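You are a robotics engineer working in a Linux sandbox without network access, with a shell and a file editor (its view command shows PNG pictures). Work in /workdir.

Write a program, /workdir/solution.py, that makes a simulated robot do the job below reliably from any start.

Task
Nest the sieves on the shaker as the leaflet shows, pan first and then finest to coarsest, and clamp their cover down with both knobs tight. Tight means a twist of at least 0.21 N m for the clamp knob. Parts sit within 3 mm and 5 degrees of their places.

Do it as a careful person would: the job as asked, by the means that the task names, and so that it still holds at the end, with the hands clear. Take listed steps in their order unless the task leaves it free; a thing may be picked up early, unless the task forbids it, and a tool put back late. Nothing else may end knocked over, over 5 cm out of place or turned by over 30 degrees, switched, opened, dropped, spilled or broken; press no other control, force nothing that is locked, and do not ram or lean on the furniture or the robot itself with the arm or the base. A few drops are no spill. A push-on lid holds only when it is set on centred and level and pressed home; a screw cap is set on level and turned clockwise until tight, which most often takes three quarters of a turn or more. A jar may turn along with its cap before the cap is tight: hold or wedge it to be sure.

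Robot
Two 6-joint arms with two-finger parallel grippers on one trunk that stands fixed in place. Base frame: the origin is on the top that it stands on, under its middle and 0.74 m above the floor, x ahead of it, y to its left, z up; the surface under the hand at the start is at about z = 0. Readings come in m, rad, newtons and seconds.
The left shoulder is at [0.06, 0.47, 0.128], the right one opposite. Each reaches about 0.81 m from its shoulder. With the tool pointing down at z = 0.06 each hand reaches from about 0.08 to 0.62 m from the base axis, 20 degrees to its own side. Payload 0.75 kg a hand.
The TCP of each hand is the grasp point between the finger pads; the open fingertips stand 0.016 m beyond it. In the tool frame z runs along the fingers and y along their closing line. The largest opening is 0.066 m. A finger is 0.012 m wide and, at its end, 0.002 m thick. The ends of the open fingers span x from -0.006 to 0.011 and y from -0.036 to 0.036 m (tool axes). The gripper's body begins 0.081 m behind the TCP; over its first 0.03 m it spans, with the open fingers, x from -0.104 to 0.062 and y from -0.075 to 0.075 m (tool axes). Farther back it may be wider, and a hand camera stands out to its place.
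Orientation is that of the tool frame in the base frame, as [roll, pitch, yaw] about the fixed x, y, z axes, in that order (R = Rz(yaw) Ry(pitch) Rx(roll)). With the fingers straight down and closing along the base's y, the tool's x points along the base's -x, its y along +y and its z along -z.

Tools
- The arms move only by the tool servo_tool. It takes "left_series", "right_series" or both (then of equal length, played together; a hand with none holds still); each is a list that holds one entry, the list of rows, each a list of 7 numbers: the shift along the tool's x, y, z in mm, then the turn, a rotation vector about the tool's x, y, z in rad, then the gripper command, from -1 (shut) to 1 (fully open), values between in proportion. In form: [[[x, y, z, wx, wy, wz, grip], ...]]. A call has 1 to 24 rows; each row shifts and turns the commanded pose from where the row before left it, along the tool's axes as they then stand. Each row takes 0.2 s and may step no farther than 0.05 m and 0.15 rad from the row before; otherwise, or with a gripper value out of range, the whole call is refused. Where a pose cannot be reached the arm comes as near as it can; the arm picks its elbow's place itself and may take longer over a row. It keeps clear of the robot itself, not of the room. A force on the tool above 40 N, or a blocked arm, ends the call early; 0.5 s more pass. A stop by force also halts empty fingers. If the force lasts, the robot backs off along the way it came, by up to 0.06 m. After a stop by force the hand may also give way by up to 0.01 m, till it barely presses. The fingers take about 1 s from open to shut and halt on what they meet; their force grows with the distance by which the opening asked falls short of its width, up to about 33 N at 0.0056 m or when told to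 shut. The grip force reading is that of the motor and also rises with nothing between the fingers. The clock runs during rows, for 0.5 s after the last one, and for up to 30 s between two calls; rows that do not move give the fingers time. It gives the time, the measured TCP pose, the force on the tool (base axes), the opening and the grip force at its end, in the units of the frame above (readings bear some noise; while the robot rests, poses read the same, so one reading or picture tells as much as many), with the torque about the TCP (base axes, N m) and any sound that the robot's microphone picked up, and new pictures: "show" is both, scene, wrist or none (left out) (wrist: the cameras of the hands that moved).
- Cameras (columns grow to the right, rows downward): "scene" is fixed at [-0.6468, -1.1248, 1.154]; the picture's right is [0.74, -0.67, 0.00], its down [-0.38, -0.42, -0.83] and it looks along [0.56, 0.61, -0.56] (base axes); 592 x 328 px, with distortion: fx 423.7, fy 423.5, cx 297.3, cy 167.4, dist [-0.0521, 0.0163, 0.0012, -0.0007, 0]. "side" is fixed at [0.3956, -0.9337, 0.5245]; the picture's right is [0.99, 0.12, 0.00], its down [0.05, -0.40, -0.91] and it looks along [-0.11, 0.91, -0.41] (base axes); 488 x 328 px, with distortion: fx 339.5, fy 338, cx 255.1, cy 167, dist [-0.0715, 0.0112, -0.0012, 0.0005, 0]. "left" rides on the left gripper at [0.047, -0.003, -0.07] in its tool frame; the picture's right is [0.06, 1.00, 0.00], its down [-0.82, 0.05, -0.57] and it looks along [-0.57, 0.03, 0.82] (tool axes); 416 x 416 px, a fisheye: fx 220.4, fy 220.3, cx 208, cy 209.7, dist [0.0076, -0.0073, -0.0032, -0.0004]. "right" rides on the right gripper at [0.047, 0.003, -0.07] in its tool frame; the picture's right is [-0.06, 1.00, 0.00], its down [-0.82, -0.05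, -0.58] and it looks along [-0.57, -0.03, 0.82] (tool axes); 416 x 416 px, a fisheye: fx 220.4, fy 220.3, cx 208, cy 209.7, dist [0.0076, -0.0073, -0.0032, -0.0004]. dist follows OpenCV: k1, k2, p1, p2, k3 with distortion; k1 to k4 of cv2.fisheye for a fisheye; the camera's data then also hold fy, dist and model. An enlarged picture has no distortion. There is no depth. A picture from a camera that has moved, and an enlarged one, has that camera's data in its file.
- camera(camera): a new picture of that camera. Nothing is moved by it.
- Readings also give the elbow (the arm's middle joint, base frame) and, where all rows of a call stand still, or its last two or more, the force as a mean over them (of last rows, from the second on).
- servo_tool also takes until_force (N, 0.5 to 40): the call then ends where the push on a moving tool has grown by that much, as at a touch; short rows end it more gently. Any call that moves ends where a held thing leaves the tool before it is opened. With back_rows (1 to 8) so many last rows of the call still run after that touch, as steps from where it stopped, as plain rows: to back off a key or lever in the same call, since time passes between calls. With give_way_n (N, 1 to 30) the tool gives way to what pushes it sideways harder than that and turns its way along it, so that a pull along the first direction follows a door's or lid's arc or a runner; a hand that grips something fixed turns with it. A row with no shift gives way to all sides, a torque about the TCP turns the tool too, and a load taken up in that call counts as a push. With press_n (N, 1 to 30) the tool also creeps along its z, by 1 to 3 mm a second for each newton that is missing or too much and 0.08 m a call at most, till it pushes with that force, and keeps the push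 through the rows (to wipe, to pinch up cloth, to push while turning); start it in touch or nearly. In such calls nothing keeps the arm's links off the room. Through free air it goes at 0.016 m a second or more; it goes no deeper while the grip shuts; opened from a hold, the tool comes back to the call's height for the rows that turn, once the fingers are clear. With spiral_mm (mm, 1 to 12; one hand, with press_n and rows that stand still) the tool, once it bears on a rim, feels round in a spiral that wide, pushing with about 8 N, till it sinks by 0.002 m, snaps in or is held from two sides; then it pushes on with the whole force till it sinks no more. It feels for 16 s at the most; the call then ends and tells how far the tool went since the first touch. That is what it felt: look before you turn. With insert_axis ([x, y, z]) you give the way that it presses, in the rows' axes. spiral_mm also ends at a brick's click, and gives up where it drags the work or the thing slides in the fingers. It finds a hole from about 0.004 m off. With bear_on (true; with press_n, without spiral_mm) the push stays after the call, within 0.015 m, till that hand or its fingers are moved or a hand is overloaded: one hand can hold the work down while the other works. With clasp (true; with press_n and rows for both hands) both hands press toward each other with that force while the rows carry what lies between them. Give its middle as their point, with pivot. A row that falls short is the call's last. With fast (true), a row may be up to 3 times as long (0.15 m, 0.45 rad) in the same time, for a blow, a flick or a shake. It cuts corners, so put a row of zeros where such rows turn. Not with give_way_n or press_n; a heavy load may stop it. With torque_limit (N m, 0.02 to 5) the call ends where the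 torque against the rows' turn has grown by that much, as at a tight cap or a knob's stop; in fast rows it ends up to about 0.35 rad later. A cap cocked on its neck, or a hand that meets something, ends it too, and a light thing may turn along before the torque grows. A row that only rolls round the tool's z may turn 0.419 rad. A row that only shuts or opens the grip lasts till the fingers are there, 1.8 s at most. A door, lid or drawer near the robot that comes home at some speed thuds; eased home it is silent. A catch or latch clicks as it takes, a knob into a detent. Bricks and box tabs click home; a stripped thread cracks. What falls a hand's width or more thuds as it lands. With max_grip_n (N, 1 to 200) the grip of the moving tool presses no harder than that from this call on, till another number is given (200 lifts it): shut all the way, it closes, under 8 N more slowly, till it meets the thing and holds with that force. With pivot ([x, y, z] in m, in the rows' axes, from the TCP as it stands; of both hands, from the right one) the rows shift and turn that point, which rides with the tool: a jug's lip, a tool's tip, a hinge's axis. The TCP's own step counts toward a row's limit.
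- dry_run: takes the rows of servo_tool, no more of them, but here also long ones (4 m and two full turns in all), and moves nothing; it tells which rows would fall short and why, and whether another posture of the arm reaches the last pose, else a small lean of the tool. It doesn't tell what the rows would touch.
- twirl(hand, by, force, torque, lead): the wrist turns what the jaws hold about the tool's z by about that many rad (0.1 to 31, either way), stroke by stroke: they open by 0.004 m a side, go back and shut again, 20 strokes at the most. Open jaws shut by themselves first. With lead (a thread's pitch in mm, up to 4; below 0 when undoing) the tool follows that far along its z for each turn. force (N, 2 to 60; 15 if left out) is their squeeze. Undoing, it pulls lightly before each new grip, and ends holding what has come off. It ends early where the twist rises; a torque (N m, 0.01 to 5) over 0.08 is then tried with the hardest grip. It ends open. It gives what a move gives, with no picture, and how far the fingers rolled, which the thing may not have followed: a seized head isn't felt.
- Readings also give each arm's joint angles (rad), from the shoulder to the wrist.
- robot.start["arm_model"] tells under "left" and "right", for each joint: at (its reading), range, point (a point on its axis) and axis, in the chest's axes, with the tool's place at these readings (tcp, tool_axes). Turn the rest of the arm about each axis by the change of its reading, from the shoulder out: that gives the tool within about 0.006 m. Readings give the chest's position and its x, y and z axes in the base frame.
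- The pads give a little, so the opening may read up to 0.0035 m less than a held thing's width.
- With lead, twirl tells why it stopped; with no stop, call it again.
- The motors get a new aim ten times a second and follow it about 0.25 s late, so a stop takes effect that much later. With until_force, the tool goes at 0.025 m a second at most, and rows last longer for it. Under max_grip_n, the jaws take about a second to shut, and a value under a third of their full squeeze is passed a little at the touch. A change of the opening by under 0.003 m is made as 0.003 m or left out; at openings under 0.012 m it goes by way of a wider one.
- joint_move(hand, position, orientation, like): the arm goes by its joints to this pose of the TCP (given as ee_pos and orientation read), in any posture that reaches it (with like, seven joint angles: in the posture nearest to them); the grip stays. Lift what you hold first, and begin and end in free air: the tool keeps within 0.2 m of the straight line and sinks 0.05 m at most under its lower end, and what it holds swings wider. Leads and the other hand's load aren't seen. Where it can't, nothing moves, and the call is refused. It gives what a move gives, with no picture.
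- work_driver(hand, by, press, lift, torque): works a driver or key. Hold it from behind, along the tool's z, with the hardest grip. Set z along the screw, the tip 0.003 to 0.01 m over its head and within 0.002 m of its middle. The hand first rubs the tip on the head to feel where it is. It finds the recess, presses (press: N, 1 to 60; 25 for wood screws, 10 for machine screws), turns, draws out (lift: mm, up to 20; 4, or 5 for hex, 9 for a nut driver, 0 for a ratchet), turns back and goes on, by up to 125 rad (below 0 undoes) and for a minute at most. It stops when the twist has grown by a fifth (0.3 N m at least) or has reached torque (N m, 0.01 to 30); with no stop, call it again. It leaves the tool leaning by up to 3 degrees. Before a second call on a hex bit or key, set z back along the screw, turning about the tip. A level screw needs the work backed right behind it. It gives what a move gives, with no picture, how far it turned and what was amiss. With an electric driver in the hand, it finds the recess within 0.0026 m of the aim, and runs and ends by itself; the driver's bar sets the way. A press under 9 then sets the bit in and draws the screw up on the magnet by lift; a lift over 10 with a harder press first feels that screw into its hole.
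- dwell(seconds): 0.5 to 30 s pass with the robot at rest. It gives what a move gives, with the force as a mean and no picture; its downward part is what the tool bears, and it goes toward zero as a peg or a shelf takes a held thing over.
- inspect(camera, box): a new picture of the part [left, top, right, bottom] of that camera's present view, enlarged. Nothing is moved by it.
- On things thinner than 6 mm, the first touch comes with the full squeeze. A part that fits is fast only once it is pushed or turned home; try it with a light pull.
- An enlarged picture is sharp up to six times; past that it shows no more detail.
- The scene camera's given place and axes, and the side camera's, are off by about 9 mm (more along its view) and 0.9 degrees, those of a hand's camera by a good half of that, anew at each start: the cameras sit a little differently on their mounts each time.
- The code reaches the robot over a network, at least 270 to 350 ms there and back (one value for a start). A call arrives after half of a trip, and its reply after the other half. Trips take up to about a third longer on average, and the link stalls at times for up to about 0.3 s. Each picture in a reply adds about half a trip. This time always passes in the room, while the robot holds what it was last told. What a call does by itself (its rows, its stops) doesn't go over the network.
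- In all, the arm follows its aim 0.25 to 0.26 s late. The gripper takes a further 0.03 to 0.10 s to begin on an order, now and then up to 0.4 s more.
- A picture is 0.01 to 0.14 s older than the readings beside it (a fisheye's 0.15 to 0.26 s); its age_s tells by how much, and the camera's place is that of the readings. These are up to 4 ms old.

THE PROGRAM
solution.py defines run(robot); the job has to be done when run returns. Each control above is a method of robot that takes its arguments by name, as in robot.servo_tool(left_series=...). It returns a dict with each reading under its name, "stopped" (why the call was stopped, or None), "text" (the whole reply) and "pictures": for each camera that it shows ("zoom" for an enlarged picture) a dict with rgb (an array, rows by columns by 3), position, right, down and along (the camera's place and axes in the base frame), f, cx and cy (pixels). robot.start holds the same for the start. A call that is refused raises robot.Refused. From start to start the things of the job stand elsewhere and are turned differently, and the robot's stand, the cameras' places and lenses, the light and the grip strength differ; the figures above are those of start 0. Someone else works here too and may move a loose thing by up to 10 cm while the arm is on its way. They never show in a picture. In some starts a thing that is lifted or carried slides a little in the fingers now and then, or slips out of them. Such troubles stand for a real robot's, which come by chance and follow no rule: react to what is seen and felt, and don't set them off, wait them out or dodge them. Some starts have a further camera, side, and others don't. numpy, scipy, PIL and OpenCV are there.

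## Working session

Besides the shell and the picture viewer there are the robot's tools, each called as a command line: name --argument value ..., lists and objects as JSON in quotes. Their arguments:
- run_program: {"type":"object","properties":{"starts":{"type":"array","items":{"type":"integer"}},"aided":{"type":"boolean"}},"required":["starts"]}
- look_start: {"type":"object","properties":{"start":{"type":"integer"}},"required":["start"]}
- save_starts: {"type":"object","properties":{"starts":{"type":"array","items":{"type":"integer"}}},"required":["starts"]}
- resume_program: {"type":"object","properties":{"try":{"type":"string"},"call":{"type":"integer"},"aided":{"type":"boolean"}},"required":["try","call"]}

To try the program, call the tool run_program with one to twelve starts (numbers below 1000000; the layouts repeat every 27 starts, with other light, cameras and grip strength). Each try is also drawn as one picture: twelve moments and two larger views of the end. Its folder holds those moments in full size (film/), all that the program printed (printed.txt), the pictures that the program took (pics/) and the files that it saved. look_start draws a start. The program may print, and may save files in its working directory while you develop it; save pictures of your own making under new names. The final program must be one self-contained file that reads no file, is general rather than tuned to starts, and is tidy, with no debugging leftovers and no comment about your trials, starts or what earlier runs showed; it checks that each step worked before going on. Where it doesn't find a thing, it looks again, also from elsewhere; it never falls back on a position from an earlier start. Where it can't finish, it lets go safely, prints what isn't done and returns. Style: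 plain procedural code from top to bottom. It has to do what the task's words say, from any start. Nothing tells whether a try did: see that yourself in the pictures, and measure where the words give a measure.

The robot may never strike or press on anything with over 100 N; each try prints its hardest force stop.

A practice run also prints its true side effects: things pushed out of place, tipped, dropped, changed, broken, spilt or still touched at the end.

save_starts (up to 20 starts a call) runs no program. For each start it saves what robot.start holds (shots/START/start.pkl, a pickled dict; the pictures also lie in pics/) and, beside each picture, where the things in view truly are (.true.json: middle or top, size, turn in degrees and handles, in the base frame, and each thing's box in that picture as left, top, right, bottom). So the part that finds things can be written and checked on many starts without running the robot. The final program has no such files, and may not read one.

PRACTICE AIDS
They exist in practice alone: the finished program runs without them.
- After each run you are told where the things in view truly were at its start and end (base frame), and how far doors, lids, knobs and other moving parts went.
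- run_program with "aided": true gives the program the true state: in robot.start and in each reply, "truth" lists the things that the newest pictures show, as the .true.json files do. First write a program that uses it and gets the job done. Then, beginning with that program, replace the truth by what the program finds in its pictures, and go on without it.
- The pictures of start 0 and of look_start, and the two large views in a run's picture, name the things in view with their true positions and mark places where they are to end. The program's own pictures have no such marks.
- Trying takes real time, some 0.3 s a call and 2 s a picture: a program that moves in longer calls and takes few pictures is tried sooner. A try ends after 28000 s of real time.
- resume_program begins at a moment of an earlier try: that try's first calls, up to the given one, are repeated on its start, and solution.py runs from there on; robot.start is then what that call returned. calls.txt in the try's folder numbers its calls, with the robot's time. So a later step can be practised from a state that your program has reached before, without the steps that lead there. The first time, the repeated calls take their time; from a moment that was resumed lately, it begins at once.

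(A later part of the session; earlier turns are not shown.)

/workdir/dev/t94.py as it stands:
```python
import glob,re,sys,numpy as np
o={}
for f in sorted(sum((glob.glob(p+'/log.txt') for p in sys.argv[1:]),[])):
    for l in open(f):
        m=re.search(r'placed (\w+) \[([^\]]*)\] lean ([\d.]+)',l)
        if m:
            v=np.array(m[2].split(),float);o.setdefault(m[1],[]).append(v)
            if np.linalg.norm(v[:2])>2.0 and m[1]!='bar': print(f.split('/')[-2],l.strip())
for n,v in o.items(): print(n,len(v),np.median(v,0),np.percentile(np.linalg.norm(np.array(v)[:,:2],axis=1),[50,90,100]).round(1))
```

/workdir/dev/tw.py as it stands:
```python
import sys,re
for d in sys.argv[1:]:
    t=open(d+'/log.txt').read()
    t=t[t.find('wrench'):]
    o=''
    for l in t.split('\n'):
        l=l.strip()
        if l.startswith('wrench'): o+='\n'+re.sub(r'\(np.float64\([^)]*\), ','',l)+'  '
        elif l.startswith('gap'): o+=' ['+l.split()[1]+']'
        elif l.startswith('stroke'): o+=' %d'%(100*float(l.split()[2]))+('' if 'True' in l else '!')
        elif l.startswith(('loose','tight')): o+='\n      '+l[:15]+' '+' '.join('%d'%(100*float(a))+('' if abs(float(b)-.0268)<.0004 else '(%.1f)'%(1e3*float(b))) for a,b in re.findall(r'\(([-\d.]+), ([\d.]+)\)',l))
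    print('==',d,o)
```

run_program --starts '[76,72,77,79,84,82,86,87,88,89,90,91]'

```text
start 76: the program ran to its end; ended at 1407 s after 676 calls; force stops 0; side effects: none; picture: runs/055_start76/film.png
truly, at the start (base frame, m): catch pan middle [0.441, -0.39, 0.015], turned 84.0 degrees; nesting sieve middle [0.234, 0.431, 0.015], turned 153.0 degrees; nesting sieve middle [0.18, -0.183, 0.015], turned 72.0 degrees; nesting sieve middle [0.438, 0.25, 0.015], turned -125.0 degrees; nesting sieve middle [0.251, -0.341, 0.015], turned -72.0 degrees; nesting sieve middle [0.219, 0.149, 0.015], turned -166.0 degrees; nest cover middle [0.401, 0.421, 0.015], turned 58.0 degrees; clamp bar middle [0.229, -0.001, 0.006], turned 38.0 degrees; clamp knob middle [0.467, -0.149, 0.011], turned -48.0 degrees; clamp knob middle [0.315, -0.161, 0.011], turned 95.0 degrees; leaflet middle [0.672, 0.413, 0.133], turned -89.0 degrees
truly, at the end (base frame, m): catch pan middle [0.435, 0.04, 0.082], turned 140.0 degrees; nesting sieve middle [0.435, 0.04, 0.104], turned 39.0 degrees; nesting sieve middle [0.436, 0.04, 0.126], turned -46.0 degrees; nesting sieve middle [0.436, 0.039, 0.148], turned -94.0 degrees; nesting sieve middle [0.435, 0.04, 0.17], turned 20.0 degrees; nesting sieve middle [0.434, 0.04, 0.192], turned -135.0 degrees; nest cover middle [0.434, 0.04, 0.216], turned 78.0 degrees; clamp bar middle [0.434, 0.041, 0.216], turned 90.0 degrees; clamp knob middle [0.435, 0.12, 0.233], turned 171.0 degrees; clamp knob middle [0.435, -0.04, 0.233], turned 121.0 degrees; leaflet middle [0.672, 0.413, 0.133], turned -89.0 degrees
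The nest is clamped and both knobs are tight.

start 72: the program ran to its end; ended at 1592 s after 766 calls; force stops 0; side effects: none; picture: runs/055_start72/film.png
truly, at the start (base frame, m): catch pan middle [0.536, -0.294, 0.015], turned 101.0 degrees; nesting sieve middle [0.307, 0.388, 0.015], turned -108.0 degrees; nesting sieve middle [0.267, -0.189, 0.015], turned -163.0 degrees; nesting sieve middle [0.423, 0.232, 0.015], turned -91.0 degrees; nesting sieve middle [0.127, -0.287, 0.015], turned 93.0 degrees; nesting sieve middle [0.165, 0.212, 0.015], turned -145.0 degrees; nest cover middle [0.501, 0.407, 0.015], turned 4.0 degrees; clamp bar middle [0.253, 0.024, 0.006], turned -90.0 degrees; clamp knob middle [0.592, -0.1, 0.011], turned 147.0 degrees; clamp knob middle [0.394, -0.375, 0.011], turned -94.0 degrees; leaflet middle [0.674, 0.421, 0.133], turned -91.0 degrees
truly, at the end (base frame, m): catch pan middle [0.435, 0.04, 0.082], turned 150.0 degrees; nesting sieve middle [0.434, 0.04, 0.104], turned -175.0 degrees; nesting sieve middle [0.434, 0.04, 0.126], turned 115.0 degrees; nesting sieve middle [0.434, 0.04, 0.148], turned -42.0 degrees; nesting sieve middle [0.435, 0.039, 0.169], turned 67.0 degrees; nesting sieve middle [0.435, 0.04, 0.191], turned -62.0 degrees; nest cover middle [0.435, 0.041, 0.216], turned -39.0 degrees; clamp bar middle [0.434, 0.04, 0.216], turned -90.0 degrees; clamp knob middle [0.435, 0.12, 0.232], turned -77.0 degrees; clamp knob middle [0.435, -0.04, 0.233], turned -98.0 degrees; leaflet middle [0.674, 0.421, 0.133], turned -91.0 degrees
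The nest is clamped and both knobs are tight.

start 77: the program ran to its end; ended at 1377 s after 650 calls; force stops 0; side effects: none; picture: runs/055_start77/film.png
truly, at the start (base frame, m): catch pan middle [0.403, -0.367, 0.015], turned -110.0 degrees; nesting sieve middle [0.212, 0.415, 0.015], turned -35.0 degrees; nesting sieve middle [0.335, -0.165, 0.015], turned -96.0 degrees; nesting sieve middle [0.458, 0.295, 0.015], turned -111.0 degrees; nesting sieve middle [0.207, -0.317, 0.015], turned -68.0 degrees; nesting sieve middle [0.234, 0.244, 0.015], turned 65.0 degrees; nest cover middle [0.429, 0.512, 0.015], turned 72.0 degrees; clamp bar middle [0.22, 0.053, 0.006], turned -120.0 degrees; clamp knob middle [0.126, -0.092, 0.011], turned 80.0 degrees; clamp knob middle [0.203, -0.122, 0.011], turned -13.0 degrees; leaflet middle [0.654, 0.408, 0.133], turned -91.0 degrees
truly, at the end (base frame, m): catch pan middle [0.435, 0.04, 0.082], turned -54.0 degrees; nesting sieve middle [0.434, 0.04, 0.104], turned 110.0 degrees; nesting sieve middle [0.435, 0.04, 0.126], turned -158.0 degrees; nesting sieve middle [0.435, 0.04, 0.148], turned -162.0 degrees; nesting sieve middle [0.435, 0.04, 0.17], turned 64.0 degrees; nesting sieve middle [0.435, 0.04, 0.192], turned 136.0 degrees; nest cover middle [0.435, 0.04, 0.216], turned 5.0 degrees; clamp bar middle [0.434, 0.04, 0.216], turned -90.0 degrees; clamp knob middle [0.435, 0.12, 0.232], turned -164.0 degrees; clamp knob middle [0.435, -0.04, 0.233], turned -62.0 degrees; leaflet middle [0.654, 0.408, 0.133], turned -91.0 degrees
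The nest is clamped and both knobs are tight.

start 79: the program ran to its end; ended at 1404 s after 660 calls; force stops 0; side effects: none; picture: runs/055_start79/film.png
truly, at the start (base frame, m): catch pan middle [0.381, -0.159, 0.015], turned -99.0 degrees; nesting sieve middle [0.233, 0.435, 0.015], turned -63.0 degrees; nesting sieve middle [0.198, -0.139, 0.015], turned 30.0 degrees; nesting sieve middle [0.419, 0.287, 0.015], turned 165.0 degrees; nesting sieve middle [0.314, -0.401, 0.015], turned 123.0 degrees; nesting sieve middle [0.185, 0.229, 0.015], turned -180.0 degrees; nest cover middle [0.439, 0.451, 0.015], turned -53.0 degrees; clamp bar middle [0.215, 0.042, 0.006], turned -158.0 degrees; clamp knob middle [0.527, -0.22, 0.011], turned 127.0 degrees; clamp knob middle [0.572, -0.07, 0.011], turned 150.0 degrees
truly, at the end (base frame, m): catch pan middle [0.435, 0.04, 0.082], turned -140.0 degrees; nesting sieve middle [0.434, 0.04, 0.104], turned -171.0 degrees; nesting sieve middle [0.434, 0.04, 0.126], turned -58.0 degrees; nesting sieve middle [0.434, 0.04, 0.148], turned 130.0 degrees; nesting sieve middle [0.434, 0.04, 0.17], turned -152.0 degrees; nesting sieve middle [0.434, 0.04, 0.192], turned -101.0 degrees; nest cover middle [0.434, 0.04, 0.216], turned -112.0 degrees; clamp bar middle [0.434, 0.04, 0.216], turned -90.0 degrees; clamp knob middle [0.435, -0.04, 0.233], turned 175.0 degrees; clamp knob middle [0.435, 0.12, 0.232], turned 37.0 degrees; leaflet middle [0.662, 0.395, 0.133], turned -87.0 degrees
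The nest is clamped and both knobs are tight.

start 84: the program ran to its end; ended at 1472 s after 708 calls; force stops 0; side effects: none; picture: runs/055_start84/film.png
truly, at the start (base frame, m): catch pan middle [0.516, -0.152, 0.015], turned 122.0 degrees; nesting sieve middle [0.233, 0.548, 0.015], turned 47.0 degrees; nesting sieve middle [0.271, -0.132, 0.015], turned 60.0 degrees; nesting sieve middle [0.378, 0.278, 0.015], turned 23.0 degrees; nesting sieve middle [0.3, -0.393, 0.015], turned -6.0 degrees; nesting sieve middle [0.203, 0.226, 0.015], turned -89.0 degrees; nest cover middle [0.426, 0.416, 0.015], turned 93.0 degrees; clamp bar middle [0.184, 0.082, 0.006], turned 144.0 degrees; clamp knob middle [0.406, -0.163, 0.011], turned -38.0 degrees; clamp knob middle [0.137, -0.149, 0.011], turned -132.0 degrees; leaflet middle [0.653, 0.447, 0.133], turned -92.0 degrees
truly, at the end (base frame, m): catch pan middle [0.436, 0.09, 0.082], turned 164.0 degrees; nesting sieve middle [0.435, 0.09, 0.104], turned -95.0 degrees; nesting sieve middle [0.434, 0.09, 0.126], turned 148.0 degrees; nesting sieve middle [0.435, 0.09, 0.148], turned 63.0 degrees; nesting sieve middle [0.434, 0.091, 0.17], turned 86.0 degrees; nesting sieve middle [0.434, 0.09, 0.192], turned -26.0 degrees; nest cover middle [0.433, 0.091, 0.216], turned 64.0 degrees; clamp bar middle [0.434, 0.09, 0.216], turned -90.0 degrees; clamp knob middle [0.435, 0.01, 0.233], turned -56.0 degrees; clamp knob middle [0.435, 0.17, 0.233], turned -21.0 degrees; leaflet middle [0.653, 0.447, 0.133], turned -92.0 degrees
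The nest is clamped and both knobs are tight.

start 82: the program ran to its end; ended at 1530 s after 740 calls; force stops 0; side effects: none; picture: runs/055_start82/film.png
truly, at the start (base frame, m): catch pan middle [0.538, -0.196, 0.015], turned 24.0 degrees; nesting sieve middle [0.226, 0.438, 0.015], turned -58.0 degrees; nesting sieve middle [0.36, -0.209, 0.015], turned -122.0 degrees; nesting sieve middle [0.465, 0.276, 0.015], turned -84.0 degrees; nesting sieve middle [0.131, -0.25, 0.015], turned -34.0 degrees; nesting sieve middle [0.238, 0.255, 0.015], turned 72.0 degrees; nest cover middle [0.456, 0.422, 0.015], turned -53.0 degrees; clamp bar middle [0.21, 0.041, 0.006], turned 101.0 degrees; clamp knob middle [0.557, -0.092, 0.011], turned 23.0 degrees; clamp knob middle [0.172, -0.121, 0.011], turned -124.0 degrees
truly, at the end (base frame, m): catch pan middle [0.435, 0.04, 0.082], turned 0.0 degrees; nesting sieve middle [0.434, 0.04, 0.104], turned 174.0 degrees; nesting sieve middle [0.435, 0.04, 0.126], turned -173.0 degrees; nesting sieve middle [0.434, 0.041, 0.147], turned 145.0 degrees; nesting sieve middle [0.435, 0.04, 0.169], turned -167.0 degrees; nesting sieve middle [0.436, 0.04, 0.191], turned 126.0 degrees; nest cover middle [0.436, 0.039, 0.216], turned -103.0 degrees; clamp bar middle [0.434, 0.04, 0.216], turned -90.0 degrees; clamp knob middle [0.435, 0.12, 0.232], turned 128.0 degrees; clamp knob middle [0.435, -0.04, 0.233], turned 168.0 degrees; leaflet middle [0.664, 0.349, 0.133], turned -91.0 degrees
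The nest is clamped and both knobs are tight.

start 86: the program ran to its end; ended at 1413 s after 668 calls; force stops 0; side effects: none; picture: runs/055_start86/film.png
truly, at the start (base frame, m): catch pan middle [0.556, -0.314, 0.015], turned 107.0 degrees; nesting sieve middle [0.25, 0.486, 0.015], turned 91.0 degrees; nesting sieve middle [0.204, -0.08, 0.015], turned 77.0 degrees; nesting sieve middle [0.413, 0.218, 0.015], turned -102.0 degrees; nesting sieve middle [0.229, -0.314, 0.015], turned -169.0 degrees; nesting sieve middle [0.212, 0.283, 0.015], turned 50.0 degrees; nest cover middle [0.459, 0.417, 0.015], turned 79.0 degrees; clamp bar middle [0.241, 0.105, 0.006], turned -131.0 degrees; clamp knob middle [0.413, -0.147, 0.011], turned 132.0 degrees; clamp knob middle [0.51, -0.195, 0.011], turned 155.0 degrees; leaflet middle [0.662, 0.384, 0.133], turned -87.0 degrees
truly, at the end (base frame, m): catch pan middle [0.435, 0.04, 0.082], turned 85.0 degrees; nesting sieve middle [0.435, 0.04, 0.104], turned -28.0 degrees; nesting sieve middle [0.434, 0.04, 0.126], turned -138.0 degrees; nesting sieve middle [0.433, 0.04, 0.148], turned -60.0 degrees; nesting sieve middle [0.434, 0.04, 0.17], turned 91.0 degrees; nesting sieve middle [0.435, 0.04, 0.192], turned -87.0 degrees; nest cover middle [0.435, 0.04, 0.216], turned 32.0 degrees; clamp bar middle [0.434, 0.041, 0.216], turned -90.0 degrees; clamp knob middle [0.435, 0.12, 0.233], turned -5.0 degrees; clamp knob middle [0.435, -0.04, 0.233], turned -157.0 degrees; leaflet middle [0.662, 0.384, 0.133], turned -87.0 degrees
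The nest is clamped and both knobs are tight.

start 87: the program ran to its end; ended at 1392 s after 679 calls; force stops 0; side effects: none; picture: runs/055_start87/film.png
truly, at the start (base frame, m): catch pan middle [0.427, -0.409, 0.015], turned -6.0 degrees; nesting sieve middle [0.136, 0.292, 0.015], turned 84.0 degrees; nesting sieve middle [0.225, -0.193, 0.015], turned -178.0 degrees; nesting sieve middle [0.462, 0.26, 0.015], turned 155.0 degrees; nesting sieve middle [0.202, -0.382, 0.015], turned -96.0 degrees; nesting sieve middle [0.292, 0.195, 0.015], turned 47.0 degrees; nest cover middle [0.437, 0.409, 0.015], turned 110.0 degrees; clamp bar middle [0.215, 0.007, 0.006], turned 35.0 degrees; clamp knob middle [0.634, -0.227, 0.011], turned -125.0 degrees; clamp knob middle [0.328, -0.147, 0.011], turned 139.0 degrees; leaflet middle [0.657, 0.424, 0.133], turned -93.0 degrees
truly, at the end (base frame, m): catch pan middle [0.436, 0.04, 0.082], turned 74.0 degrees; nesting sieve middle [0.435, 0.04, 0.104], turned -84.0 degrees; nesting sieve middle [0.435, 0.04, 0.126], turned 88.0 degrees; nesting sieve middle [0.435, 0.04, 0.148], turned -163.0 degrees; nesting sieve middle [0.435, 0.04, 0.17], turned 19.0 degrees; nesting sieve middle [0.436, 0.04, 0.192], turned 72.0 degrees; nest cover middle [0.437, 0.04, 0.216], turned 51.0 degrees; clamp bar middle [0.434, 0.04, 0.216], turned 90.0 degrees; clamp knob middle [0.435, -0.04, 0.233], turned -69.0 degrees; clamp knob middle [0.435, 0.12, 0.233], turned -65.0 degrees; leaflet middle [0.657, 0.424, 0.133], turned -93.0 degrees
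The nest is clamped and both knobs are tight.

start 88: the program ran to its end; ended at 1463 s after 680 calls; force stops 0; side effects: none; picture: runs/055_start88/film.png
truly, at the start (base frame, m): catch pan middle [0.527, -0.363, 0.015], turned -78.0 degrees; nesting sieve middle [0.249, 0.408, 0.015], turned 107.0 degrees; nesting sieve middle [0.232, -0.142, 0.015], turned 173.0 degrees; nesting sieve middle [0.468, 0.227, 0.015], turned 120.0 degrees; nesting sieve middle [0.209, -0.328, 0.015], turned 85.0 degrees; nesting sieve middle [0.254, 0.172, 0.015], turned -102.0 degrees; nest cover middle [0.421, 0.382, 0.015], turned 25.0 degrees; clamp bar middle [0.233, 0.003, 0.006], turned 13.0 degrees; clamp knob middle [0.371, -0.3, 0.011], turned 135.0 degrees; clamp knob middle [0.316, -0.294, 0.011], turned 93.0 degrees
truly, at the end (base frame, m): catch pan middle [0.435, -0.011, 0.082], turned -18.0 degrees; nesting sieve middle [0.434, -0.012, 0.104], turned 6.0 degrees; nesting sieve middle [0.434, -0.012, 0.126], turned 109.0 degrees; nesting sieve middle [0.433, -0.011, 0.148], turned 158.0 degrees; nesting sieve middle [0.434, -0.011, 0.17], turned -164.0 degrees; nesting sieve middle [0.434, -0.011, 0.192], turned -5.0 degrees; nest cover middle [0.434, -0.011, 0.216], turned -37.0 degrees; clamp bar middle [0.434, -0.009, 0.216], turned 90.0 degrees; clamp knob middle [0.435, -0.09, 0.233], turned 45.0 degrees; clamp knob middle [0.435, 0.07, 0.233], turned -49.0 degrees; leaflet middle [0.661, 0.36, 0.133], turned -88.0 degrees
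The nest is clamped and both knobs are tight.

start 89: the program ran to its end; ended at 1470 s after 695 calls; force stops 0; side effects: none; picture: runs/055_start89/film.png
truly, at the start (base frame, m): catch pan middle [0.517, -0.326, 0.015], turned 31.0 degrees; nesting sieve middle [0.24, 0.449, 0.015], turned -68.0 degrees; nesting sieve middle [0.224, -0.162, 0.015], turned 86.0 degrees; nesting sieve middle [0.382, 0.23, 0.015], turned -75.0 degrees; nesting sieve middle [0.246, -0.356, 0.015], turned -173.0 degrees; nesting sieve middle [0.206, 0.195, 0.015], turned 94.0 degrees; nest cover middle [0.461, 0.423, 0.015], turned 122.0 degrees; clamp bar middle [0.169, 0.002, 0.006], turned -49.0 degrees; clamp knob middle [0.317, 0.082, 0.011], turned 68.0 degrees; clamp knob middle [0.651, -0.089, 0.011], turned 30.0 degrees; leaflet middle [0.668, 0.367, 0.133], turned -93.0 degrees
truly, at the end (base frame, m): catch pan middle [0.435, -0.01, 0.082], turned 90.0 degrees; nesting sieve middle [0.435, -0.01, 0.104], turned -174.0 degrees; nesting sieve middle [0.435, -0.01, 0.126], turned -1.0 degrees; nesting sieve middle [0.435, -0.01, 0.148], turned -118.0 degrees; nesting sieve middle [0.435, -0.01, 0.17], turned -113.0 degrees; nesting sieve middle [0.434, -0.009, 0.192], turned -179.0 degrees; nest cover middle [0.435, -0.009, 0.216], turned 68.0 degrees; clamp bar middle [0.434, -0.009, 0.216], turned -90.0 degrees; clamp knob middle [0.435, 0.07, 0.233], turned 166.0 degrees; clamp knob middle [0.435, -0.09, 0.233], turned 45.0 degrees; leaflet middle [0.668, 0.367, 0.133], turned -93.0 degrees
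The nest is clamped and both knobs are tight.

start 90: the program ran to its end; ended at 1314 s after 621 calls; force stops 0; side effects: none; picture: runs/055_start90/film.png
truly, at the start (base frame, m): catch pan middle [0.582, -0.299, 0.015], turned 162.0 degrees; nesting sieve middle [0.232, 0.464, 0.015], turned 145.0 degrees; nesting sieve middle [0.282, -0.218, 0.015], turned 16.0 degrees; nesting sieve middle [0.405, 0.289, 0.015], turned 72.0 degrees; nesting sieve middle [0.297, -0.393, 0.015], turned 177.0 degrees; nesting sieve middle [0.239, 0.29, 0.015], turned 168.0 degrees; nest cover middle [0.474, 0.469, 0.015], turned 98.0 degrees; clamp bar middle [0.164, -0.009, 0.006], turned -108.0 degrees; clamp knob middle [0.302, 0.044, 0.011], turned -4.0 degrees; clamp knob middle [0.327, -0.06, 0.011], turned 27.0 degrees
truly, at the end (base frame, m): catch pan middle [0.435, 0.09, 0.082], turned -150.0 degrees; nesting sieve middle [0.437, 0.089, 0.104], turned 29.0 degrees; nesting sieve middle [0.436, 0.09, 0.126], turned -80.0 degrees; nesting sieve middle [0.435, 0.091, 0.148], turned 103.0 degrees; nesting sieve middle [0.435, 0.091, 0.17], turned -95.0 degrees; nesting sieve middle [0.435, 0.09, 0.192], turned 85.0 degrees; nest cover middle [0.435, 0.09, 0.216], turned 39.0 degrees; clamp bar middle [0.434, 0.09, 0.216], turned -90.0 degrees; clamp knob middle [0.435, 0.17, 0.233], turned 153.0 degrees; clamp knob middle [0.435, 0.01, 0.233], turned -10.0 degrees; leaflet middle [0.656, 0.374, 0.133], turned -88.0 degrees
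The nest is clamped and both knobs are tight.

start 91: the program ran to its end; ended at 1414 s after 689 calls; force stops 0; side effects: none; picture: runs/055_start91/film.png
truly, at the start (base frame, m): catch pan middle [0.499, -0.367, 0.015], turned -119.0 degrees; nesting sieve middle [0.225, 0.412, 0.015], turned -13.0 degrees; nesting sieve middle [0.205, -0.152, 0.015], turned 155.0 degrees; nesting sieve middle [0.394, 0.222, 0.015], turned 92.0 degrees; nesting sieve middle [0.222, -0.366, 0.015], turned -77.0 degrees; nesting sieve middle [0.157, 0.184, 0.015], turned 5.0 degrees; nest cover middle [0.47, 0.366, 0.015], turned 168.0 degrees; clamp bar middle [0.209, 0.009, 0.006], turned -145.0 degrees; clamp knob middle [0.476, -0.221, 0.011], turned 60.0 degrees; clamp knob middle [0.572, -0.089, 0.011], turned -103.0 degrees; leaflet middle [0.655, 0.378, 0.133], turned -91.0 degrees
truly, at the end (base frame, m): catch pan middle [0.436, 0.04, 0.082], turned -63.0 degrees; nesting sieve middle [0.436, 0.039, 0.104], turned -111.0 degrees; nesting sieve middle [0.435, 0.04, 0.126], turned 66.0 degrees; nesting sieve middle [0.435, 0.04, 0.148], turned 148.0 degrees; nesting sieve middle [0.434, 0.039, 0.17], turned 33.0 degrees; nesting sieve middle [0.434, 0.039, 0.192], turned 83.0 degrees; nest cover middle [0.434, 0.04, 0.216], turned 118.0 degrees; clamp bar middle [0.434, 0.039, 0.216], turned -90.0 degrees; clamp knob middle [0.435, -0.04, 0.233], turned 48.0 degrees; clamp knob middle [0.435, 0.12, 0.232], turned 38.0 degrees; leaflet middle [0.655, 0.378, 0.133], turned -91.0 degrees
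The nest is clamped and both knobs are tight.
```

```bash
cd /workdir; python dev/tw.py runs/055_start* | cut -c1-220 | grep -v "^wrench knob . .*\[7.50\]" ; grep -h "TROUBLE\|SOUND\|REFUSED" runs/055_start*/log.txt | cut -c1-170; python dev/t94.py 'runs/055_start*'
```

```text
== runs/055_start72 
      loose idle 0.15 6 9 10 4 5 7 7 2 -5 -1 0 5 8 6 6 7 8 10
      loose idle 0.15 13 17 19 18 17 16 15 16 14 17 16 22 26 26 26 34 32 39
      tight idle 0.15 44 40 42 42 42 54(27.7) [-0.77]
wrench knob 1 'right') [40. 95.  5.] call 680   [1.27] 30 38 46 [0.19]
      tight idle 0.15 30 28 30 34 31 27 30 34 38 40 30 48(28.1) [-0.14]
wrench knob 2 'left') [  35.   25. -110.] call 728   [-0.96]
      tight idle 0.16 44(28.9) 35(28.9) 21(28.5) -3(27.7) 52 [-0.74]
== runs/055_start76 
      loose idle 0.17 12 5 3 6 7 7 8 1 -2 0 -2 5 10 4 13 13 11 18
      tight idle 0.17 23 23 20 25 24 28 26 27 25 20 26 28 28 57 [-0.43]
wrench knob 1 'right') [40. 95.  5.] call 595   [1.04] 30 36 [0.29]
      tight idle 0.17 23 20 17 26 16 17 20 25 22 28 33 66 [0.04]
wrench knob 2 'left') [  35.   25. -110.] call 641   [-0.63]
      tight idle 0.16 17(27.3) 59 [-0.69]
== runs/055_start77 
      loose idle 0.16 6 -1 3 4 2 3 1 3 -1 0 3 8 12 9 12 16 17 17
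      tight idle 0.16 14 19 22 17 13 13 13 14 6 6 8 11 14 18 25 19 89(27.4) [-0.64]
wrench knob 1 'right') [40. 95.  5.] call 562   [1.21] 30 34 39 [0.21]
      loose idle 0.16 22 24 24 24 25 24 25 24 32 35 35 32
      tight idle 0.16 72(27.8) [0.03]
wrench knob 2 'left') [  35.   25. -110.] call 612   [-0.51]
      tight idle 0.15 46(28.8) 34(28.7) 9(28.0) 37 83(27.5) [-0.61]
== runs/055_start79 
      loose idle 0.14 5 8 7 7 4 6 6 3 0 3 2 3 3 6 4 8 8 9
      loose idle 0.14 10 6 7 8 7 7 2 2 10 6 3 8 9 13 17 17 16 12
      tight idle 0.14 19 20 20 21 20 18 23 24 24 24 26 23 32 69 [-0.68]
wrench knob 1 'right') [40. 95.  5.] call 578   [1.10] 24 32 39 [0.14]
      tight idle 0.14 33 30 33 28 27 21 25 25 32 35 77(27.4) [-0.34]
wrench knob 2 'left') [  35.   25. -110.] call 625   [-1.07]
      tight idle 0.14 26 83 [-0.92]
== runs/055_start82 
      loose idle 0.18 2 3 2 0 -1 1 1 -1 -3 -5 -3 -1 0 -1 1 1 2 3
      loose idle 0.18 3 6 4 2 1 0 2 -3 -4 -2 -1 0 2 1 4 4 6 6
      loose idle 0.18 8 8 6 19 23 20 19 16 13 15 19 21 22 21 26 31 34 36
      tight idle 0.18 38 34 33 40 38 39 38 53 [-1.12]
wrench knob 1 'right') [40. 95.  5.] call 646   [0.98] 34 33 [0.33]
      loose idle 0.14 26 27 16 26 21 21 20 19 24 27 28 35
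      tight idle 0.14 33 36 37 38 36 33 30 35 40 45 45 71(27.4) [-0.24]
wrench knob 2 'left') [  35.   25. -110.] call 705   [-1.12]
      tight idle 0.18 30 71 [-1.29]
== runs/055_start84 
      loose idle 0.16 2(28.5) 6(28.5) 6(28.5) 3(28.5) 3(28.5) 1(28.5) 6(28.5) 2(28.5) 4(28.5) 3(28.5) 4(28.5) 7(28.5) 6(28.5) 11(28.5) 14(28.5) 13(28.5) 12(28.2) 18(28.2)
      tight idle 0.16 11(28.2) 15 18 15 19 20 18 22 20 20 27 24 32 27 35 37 68(27.5) [-0.78]
wrench knob 1 'left') [ 45. 355. 265.] call 628   [0.86] 35 41 [0.25]
      tight idle 0.18 18 17 19 15 20 17 21 26 26 33 64(27.8) [0.21]
wrench knob 2 'left') [  30.   30. -105.] call 672   [-0.73]
      tight idle 0.16 37(28.8) 23(28.5) 7(27.8) 52 [-0.78]
== runs/055_start86 
      loose idle 0.17 7 9 3 2 0 3 0 2 -2 -4 -3 -1 0 -5 1 7 0 2
      loose idle 0.17 3 8 6 7 6 5 5 3 -1 2 6 7 7 10 7 13 11 22
      tight idle 0.17 20 20 19 22 21 23 23 22 20 22 28 28 34 67(27.4) [-0.65]
wrench knob 1 'right') [40. 95.  5.] call 581   [0.73] 34 [0.52] 43 [0.30]
      loose idle 0.16 23 25 21 21 19 15 24 27 31 28 36 34
      tight idle 0.16 67 [-0.17]
wrench knob 2 'left') [  35.   25. -110.] call 633   [-0.67]
      tight idle 0.17 34 56(27.4) [-0.61]
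== runs/055_start87 
      loose idle 0.17 8 5 4 3 1 2 -5 -6 -5 -6 -3 0 4 5 4 7 7 6
      loose idle 0.17 3 7 6 5 2 4 0 1 -1 3 5 8 9 7 13 14 18 19
      tight idle 0.17 17 16 17 18 20 19 21 21 20 23 24 23 26 28 33 45(28.0) [-0.74]
wrench knob 1 'right') [40. 95.  5.] call 594   [1.00] 31 36 [0.24]
      loose idle 0.14 26 22 28 22 17 20 23 23 28 35 34 38
      tight idle 0.14 40 48(28.0) [-0.08]
wrench knob 2 'left') [  35.   25. -110.] call 643   [-0.71]
      tight idle 0.16 23(28.7) 16(27.6) 44 [-0.61]
== runs/055_start88 
      loose idle 0.17 7 5 5 1 3 -1 0 -5 -2 -9 -5 -1 0 -1 0 0 9 8
      loose idle 0.17 7 7 4 3 1 6 1 2 2 -4 9 8 14 17 15 19 20 24
      loose idle 0.17 28 26 26 27 31 31 25 28 28 28 24 28 37(27.6) 34(28.8) 28(29.0) 16(29.0) 11(28.3) 30
      tight idle 0.17 46(27.6) [-1.16]
wrench knob 1 'right') [ 35. 115. -20.] call 605   [1.08] 37 57 [0.02]
      tight idle 0.17 56(27.6) [-0.03]
wrench knob 2 'left') [  40.   20. -115.] call 646   [-0.95]
      tight idle 0.17 54(27.6) [-0.81]
== runs/055_start89 
      loose idle 0.14 8 7 5 5 4 4 -2 1 0 0 -1 3
      loose idle 0.14 6 3 12 7 5 5 5 -1 7 10 10 13
      loose idle 0.14 16 16 22 20 18 19 14 20 23 25 23 26
      tight idle 0.14 36 37 42 40 33 65(27.4) [-0.71]
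wrench knob 1 'right') [ 35. 110. -25.] call 609   [0.97] 39 [0.47]
      loose idle 0.18 18 13 20 23 18 18 14 15 11 15 20 22 25 25 32 28 30 32
      tight idle 0.18 60(27.9) [0.14]
wrench knob 2 'left') [ 35.   0. -90.] call 667   [-0.55]
      tight idle 0.16 57(28.6) [-0.60]
== runs/055_start90 
      loose idle 0.15 7 1 6 6 7 7 9 6 4 8 15 13 16 21 17 21 26 25
      tight idle 0.15 21 25 31 24 28 28 25 26 26 35 72 [-0.62]
wrench knob 1 'left') [ 45. 355. 265.] call 539   [0.97] 33 45 [0.63] -40! [0.20]
      tight idle 0.16 37(28.8) 26(28.4) 12 59 [0.33]
wrench knob 2 'left') [  30.   30. -105.] call 584   [-0.63]
      tight idle 0.16 45(28.7) 33(28.8) 15(28.4) 7(27.4) 69 [-0.58]
== runs/055_start91 
      loose idle 0.14 0 0 3 8 2 0 1 3 4 4 4 2 3 7 9 8 8 5
      loose idle 0.14 10 5 1 1 6 2 1 2 0 7 5 5 12 13 15 18 24 22
      tight idle 0.14 17 14 16 12 13 13 14 14 13 14 11 28 28 92 [-0.78]
wrench knob 1 'right') [40. 95.  5.] call 608   [1.08] 28 33 39 [0.07]
      tight idle 0.17 23 24 25 22 23 18 27 28 27 69(27.5) [-0.06]
wrench knob 2 'left') [  35.   25. -110.] call 654   [-0.67]
      tight idle 0.15 44 88 [-0.93]
TROUBLE the yellow is not where it was call 182
TROUBLE the left arm fell short: stopped in row 6 (left hand): the held thing left the tool; the commanded pose is now the measured one call 253
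TROUBLE the green is not where it was call 141
TROUBLE the left arm fell short: stopped in row 8 (left hand): the held thing left the tool; the commanded pose is now the measured one call 192
TROUBLE the right arm fell short: stopped in row 6 (right hand): the held thing left the tool; the commanded pose is now the measured one call 201
TROUBLE the orange is not in the fingers as it should be call 223
TROUBLE the left arm fell short: stopped in row 5 (left hand): the held thing left the tool; the commanded pose is now the measured one call 304
TROUBLE the left arm fell short: stopped in row 6 (left hand): the held thing left the tool; the commanded pose is now the measured one call 280
TROUBLE the left arm fell short: stopped in row 8 (left hand): the held thing left the tool; the commanded pose is now the measured one call 240
TROUBLE the orange is not where it was call 211
TROUBLE out of reach call 396
055_start84 placed blue [2.2 0.3 1.4] lean 0.3 0.74 174
055_start88 placed green [2.  0.3 0.4] lean 0.2 0.82 165
055_start90 placed green [ 2.1 -0.2  0. ] lean 0.2 0.78 170
055_start91 placed green [ 2.7 -1.3  1.1] lean 0.3 0.84 166
pan 12 [ 0.3 -0.1  0.2] [0.7 1.  1.4]
blue 12 [0.55 0.15 1.4 ] [0.7 1.9 2.2]
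green 13 [0.9 0.  0.5] [1.1 2.1 3. ]
yellow 12 [ 0.   -0.45  1.75] [0.7 1.1 1.6]
orange 12 [0.   0.2  0.45] [0.7 1.2 1.8]
red 12 [-0.2  -0.35  1.7 ] [0.8 1.4 1.5]
cover 12 [ 0.15 -0.4   1.05] [0.9 1.5 1.7]
bar 12 [-0.9  -0.7   0.35] [1.3 1.6 1.9]
```

```bash
cd /workdir && grep -l "TROUBLE out of reach" runs/055_start*/log.txt; grep -h -B14 -A14 "TROUBLE out of reach" runs/055_start*/log.txt | cut -c1-170; grep -h -B6 -A10 "orange is not in the fingers" runs/055_start*/log.txt | cut -c1-170
```

```text
runs/055_start89/log.txt
      k 53 call 373  
   load [1.7 0.7 0.3] turn [-0.6 -0.9 -0.8] 0.79 122 width 0.0286
      k 55 call 382  [0.7, 1.3, 1.7, 0.7]
   load [-0.2  0.8  0.1] turn [ 0.5 -0.1 -0.9] 0.82 120 width 0.0286
      k 57 call 387  
   bar [0.4 0.6 0.3] 0.75 111
      k 58 call 387  
   above [ 0.4 -0.5  2.7]
   load [ 0.  -0.1 -0.2] turn [-0.1  0.2 -0.8] 0.8 120 width 0.0286
      k 60 call 392  [0.7]
   rods: off [0.5 0.7] depth 0.7 slant 0.0 []
   load [ 1.9 -2.3  1.4] turn [-13.6 -12.6  -3.1] 0.53 108 width 0.027
      k 62 call 396  
   rods: off [ 0.8 -0. ] depth 4.9 slant 0.0 []
TROUBLE out of reach call 396
   rods: off [ 0.9 -0.1] depth 5.0 slant 0.0 []
   round knob 2 [ 5.4 -5.3 -4.4] lean 33.2 0.62
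      k 64 call 405  
knob 2 left merit 0.0271 tilt 25.0 stop None call 405
   hover knob 2 [ 2.8  1.2 -4. ] 0.51 61
      k 65 call 409  
   load [-8.   3.9  2.6] turn [ 6.5 10.7  0.4] 0.84 126 width 0.0278
      k 67 call 417  [1.6, 0.6, 0.6]
   load [-0.3  0.3 -0.3] turn [0.1 0.  0.5] 0.86 126 width 0.0278
      k 69 call 422  
   bar [ 0.4  1.2 -0.1] 0.8 192
      k 70 call 422  
   above [ 0.2 -0.   4.6]
   load [ 0.2 -0.2 -0.1] turn [-0.   0.2 -0. ] 0.83 126 width 0.0278
      k 23 call 212  [0.7, 0.8]
orange right merit 0.0125 tilt 45.0 stop None call 212
   hover orange [-0.1  0.2 -0.6] 0.79 166
      k 24 call 216  
   load [10.4 -6.   8.4] turn [ 4.7  4.8 -0.8] 0.29 47 width 0.0
      k 25 call 223  [0.4, 1.5, 0.4]
TROUBLE the orange is not in the fingers as it should be call 223
   look_for orange [ 0.3045 -0.3948  0.    ] 0.39 0.75
      k 27 call 233  
orange right merit 0.0125 tilt 45.0 stop None call 233
   hover orange [ 0.4 -0.  -0.2] 0.76 172
      k 28 call 237  
   load [-4.5  2.3  1.7] turn [-1.4  0.5 -2.3] 0.63 88 width 0.0029
      k 29 call 243  [0.9, 0.3]
   load [-0.5  1.2 -1.1] turn [ 0.   0.2 -0.6] 0.66 89 width 0.0029
      k 30 call 247  
   below [-0.  -0.1  0.4] 0.79 74 mouth [-0.9 -0.9  0.4] inward [ 0.9  0.9 -0. ]
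```

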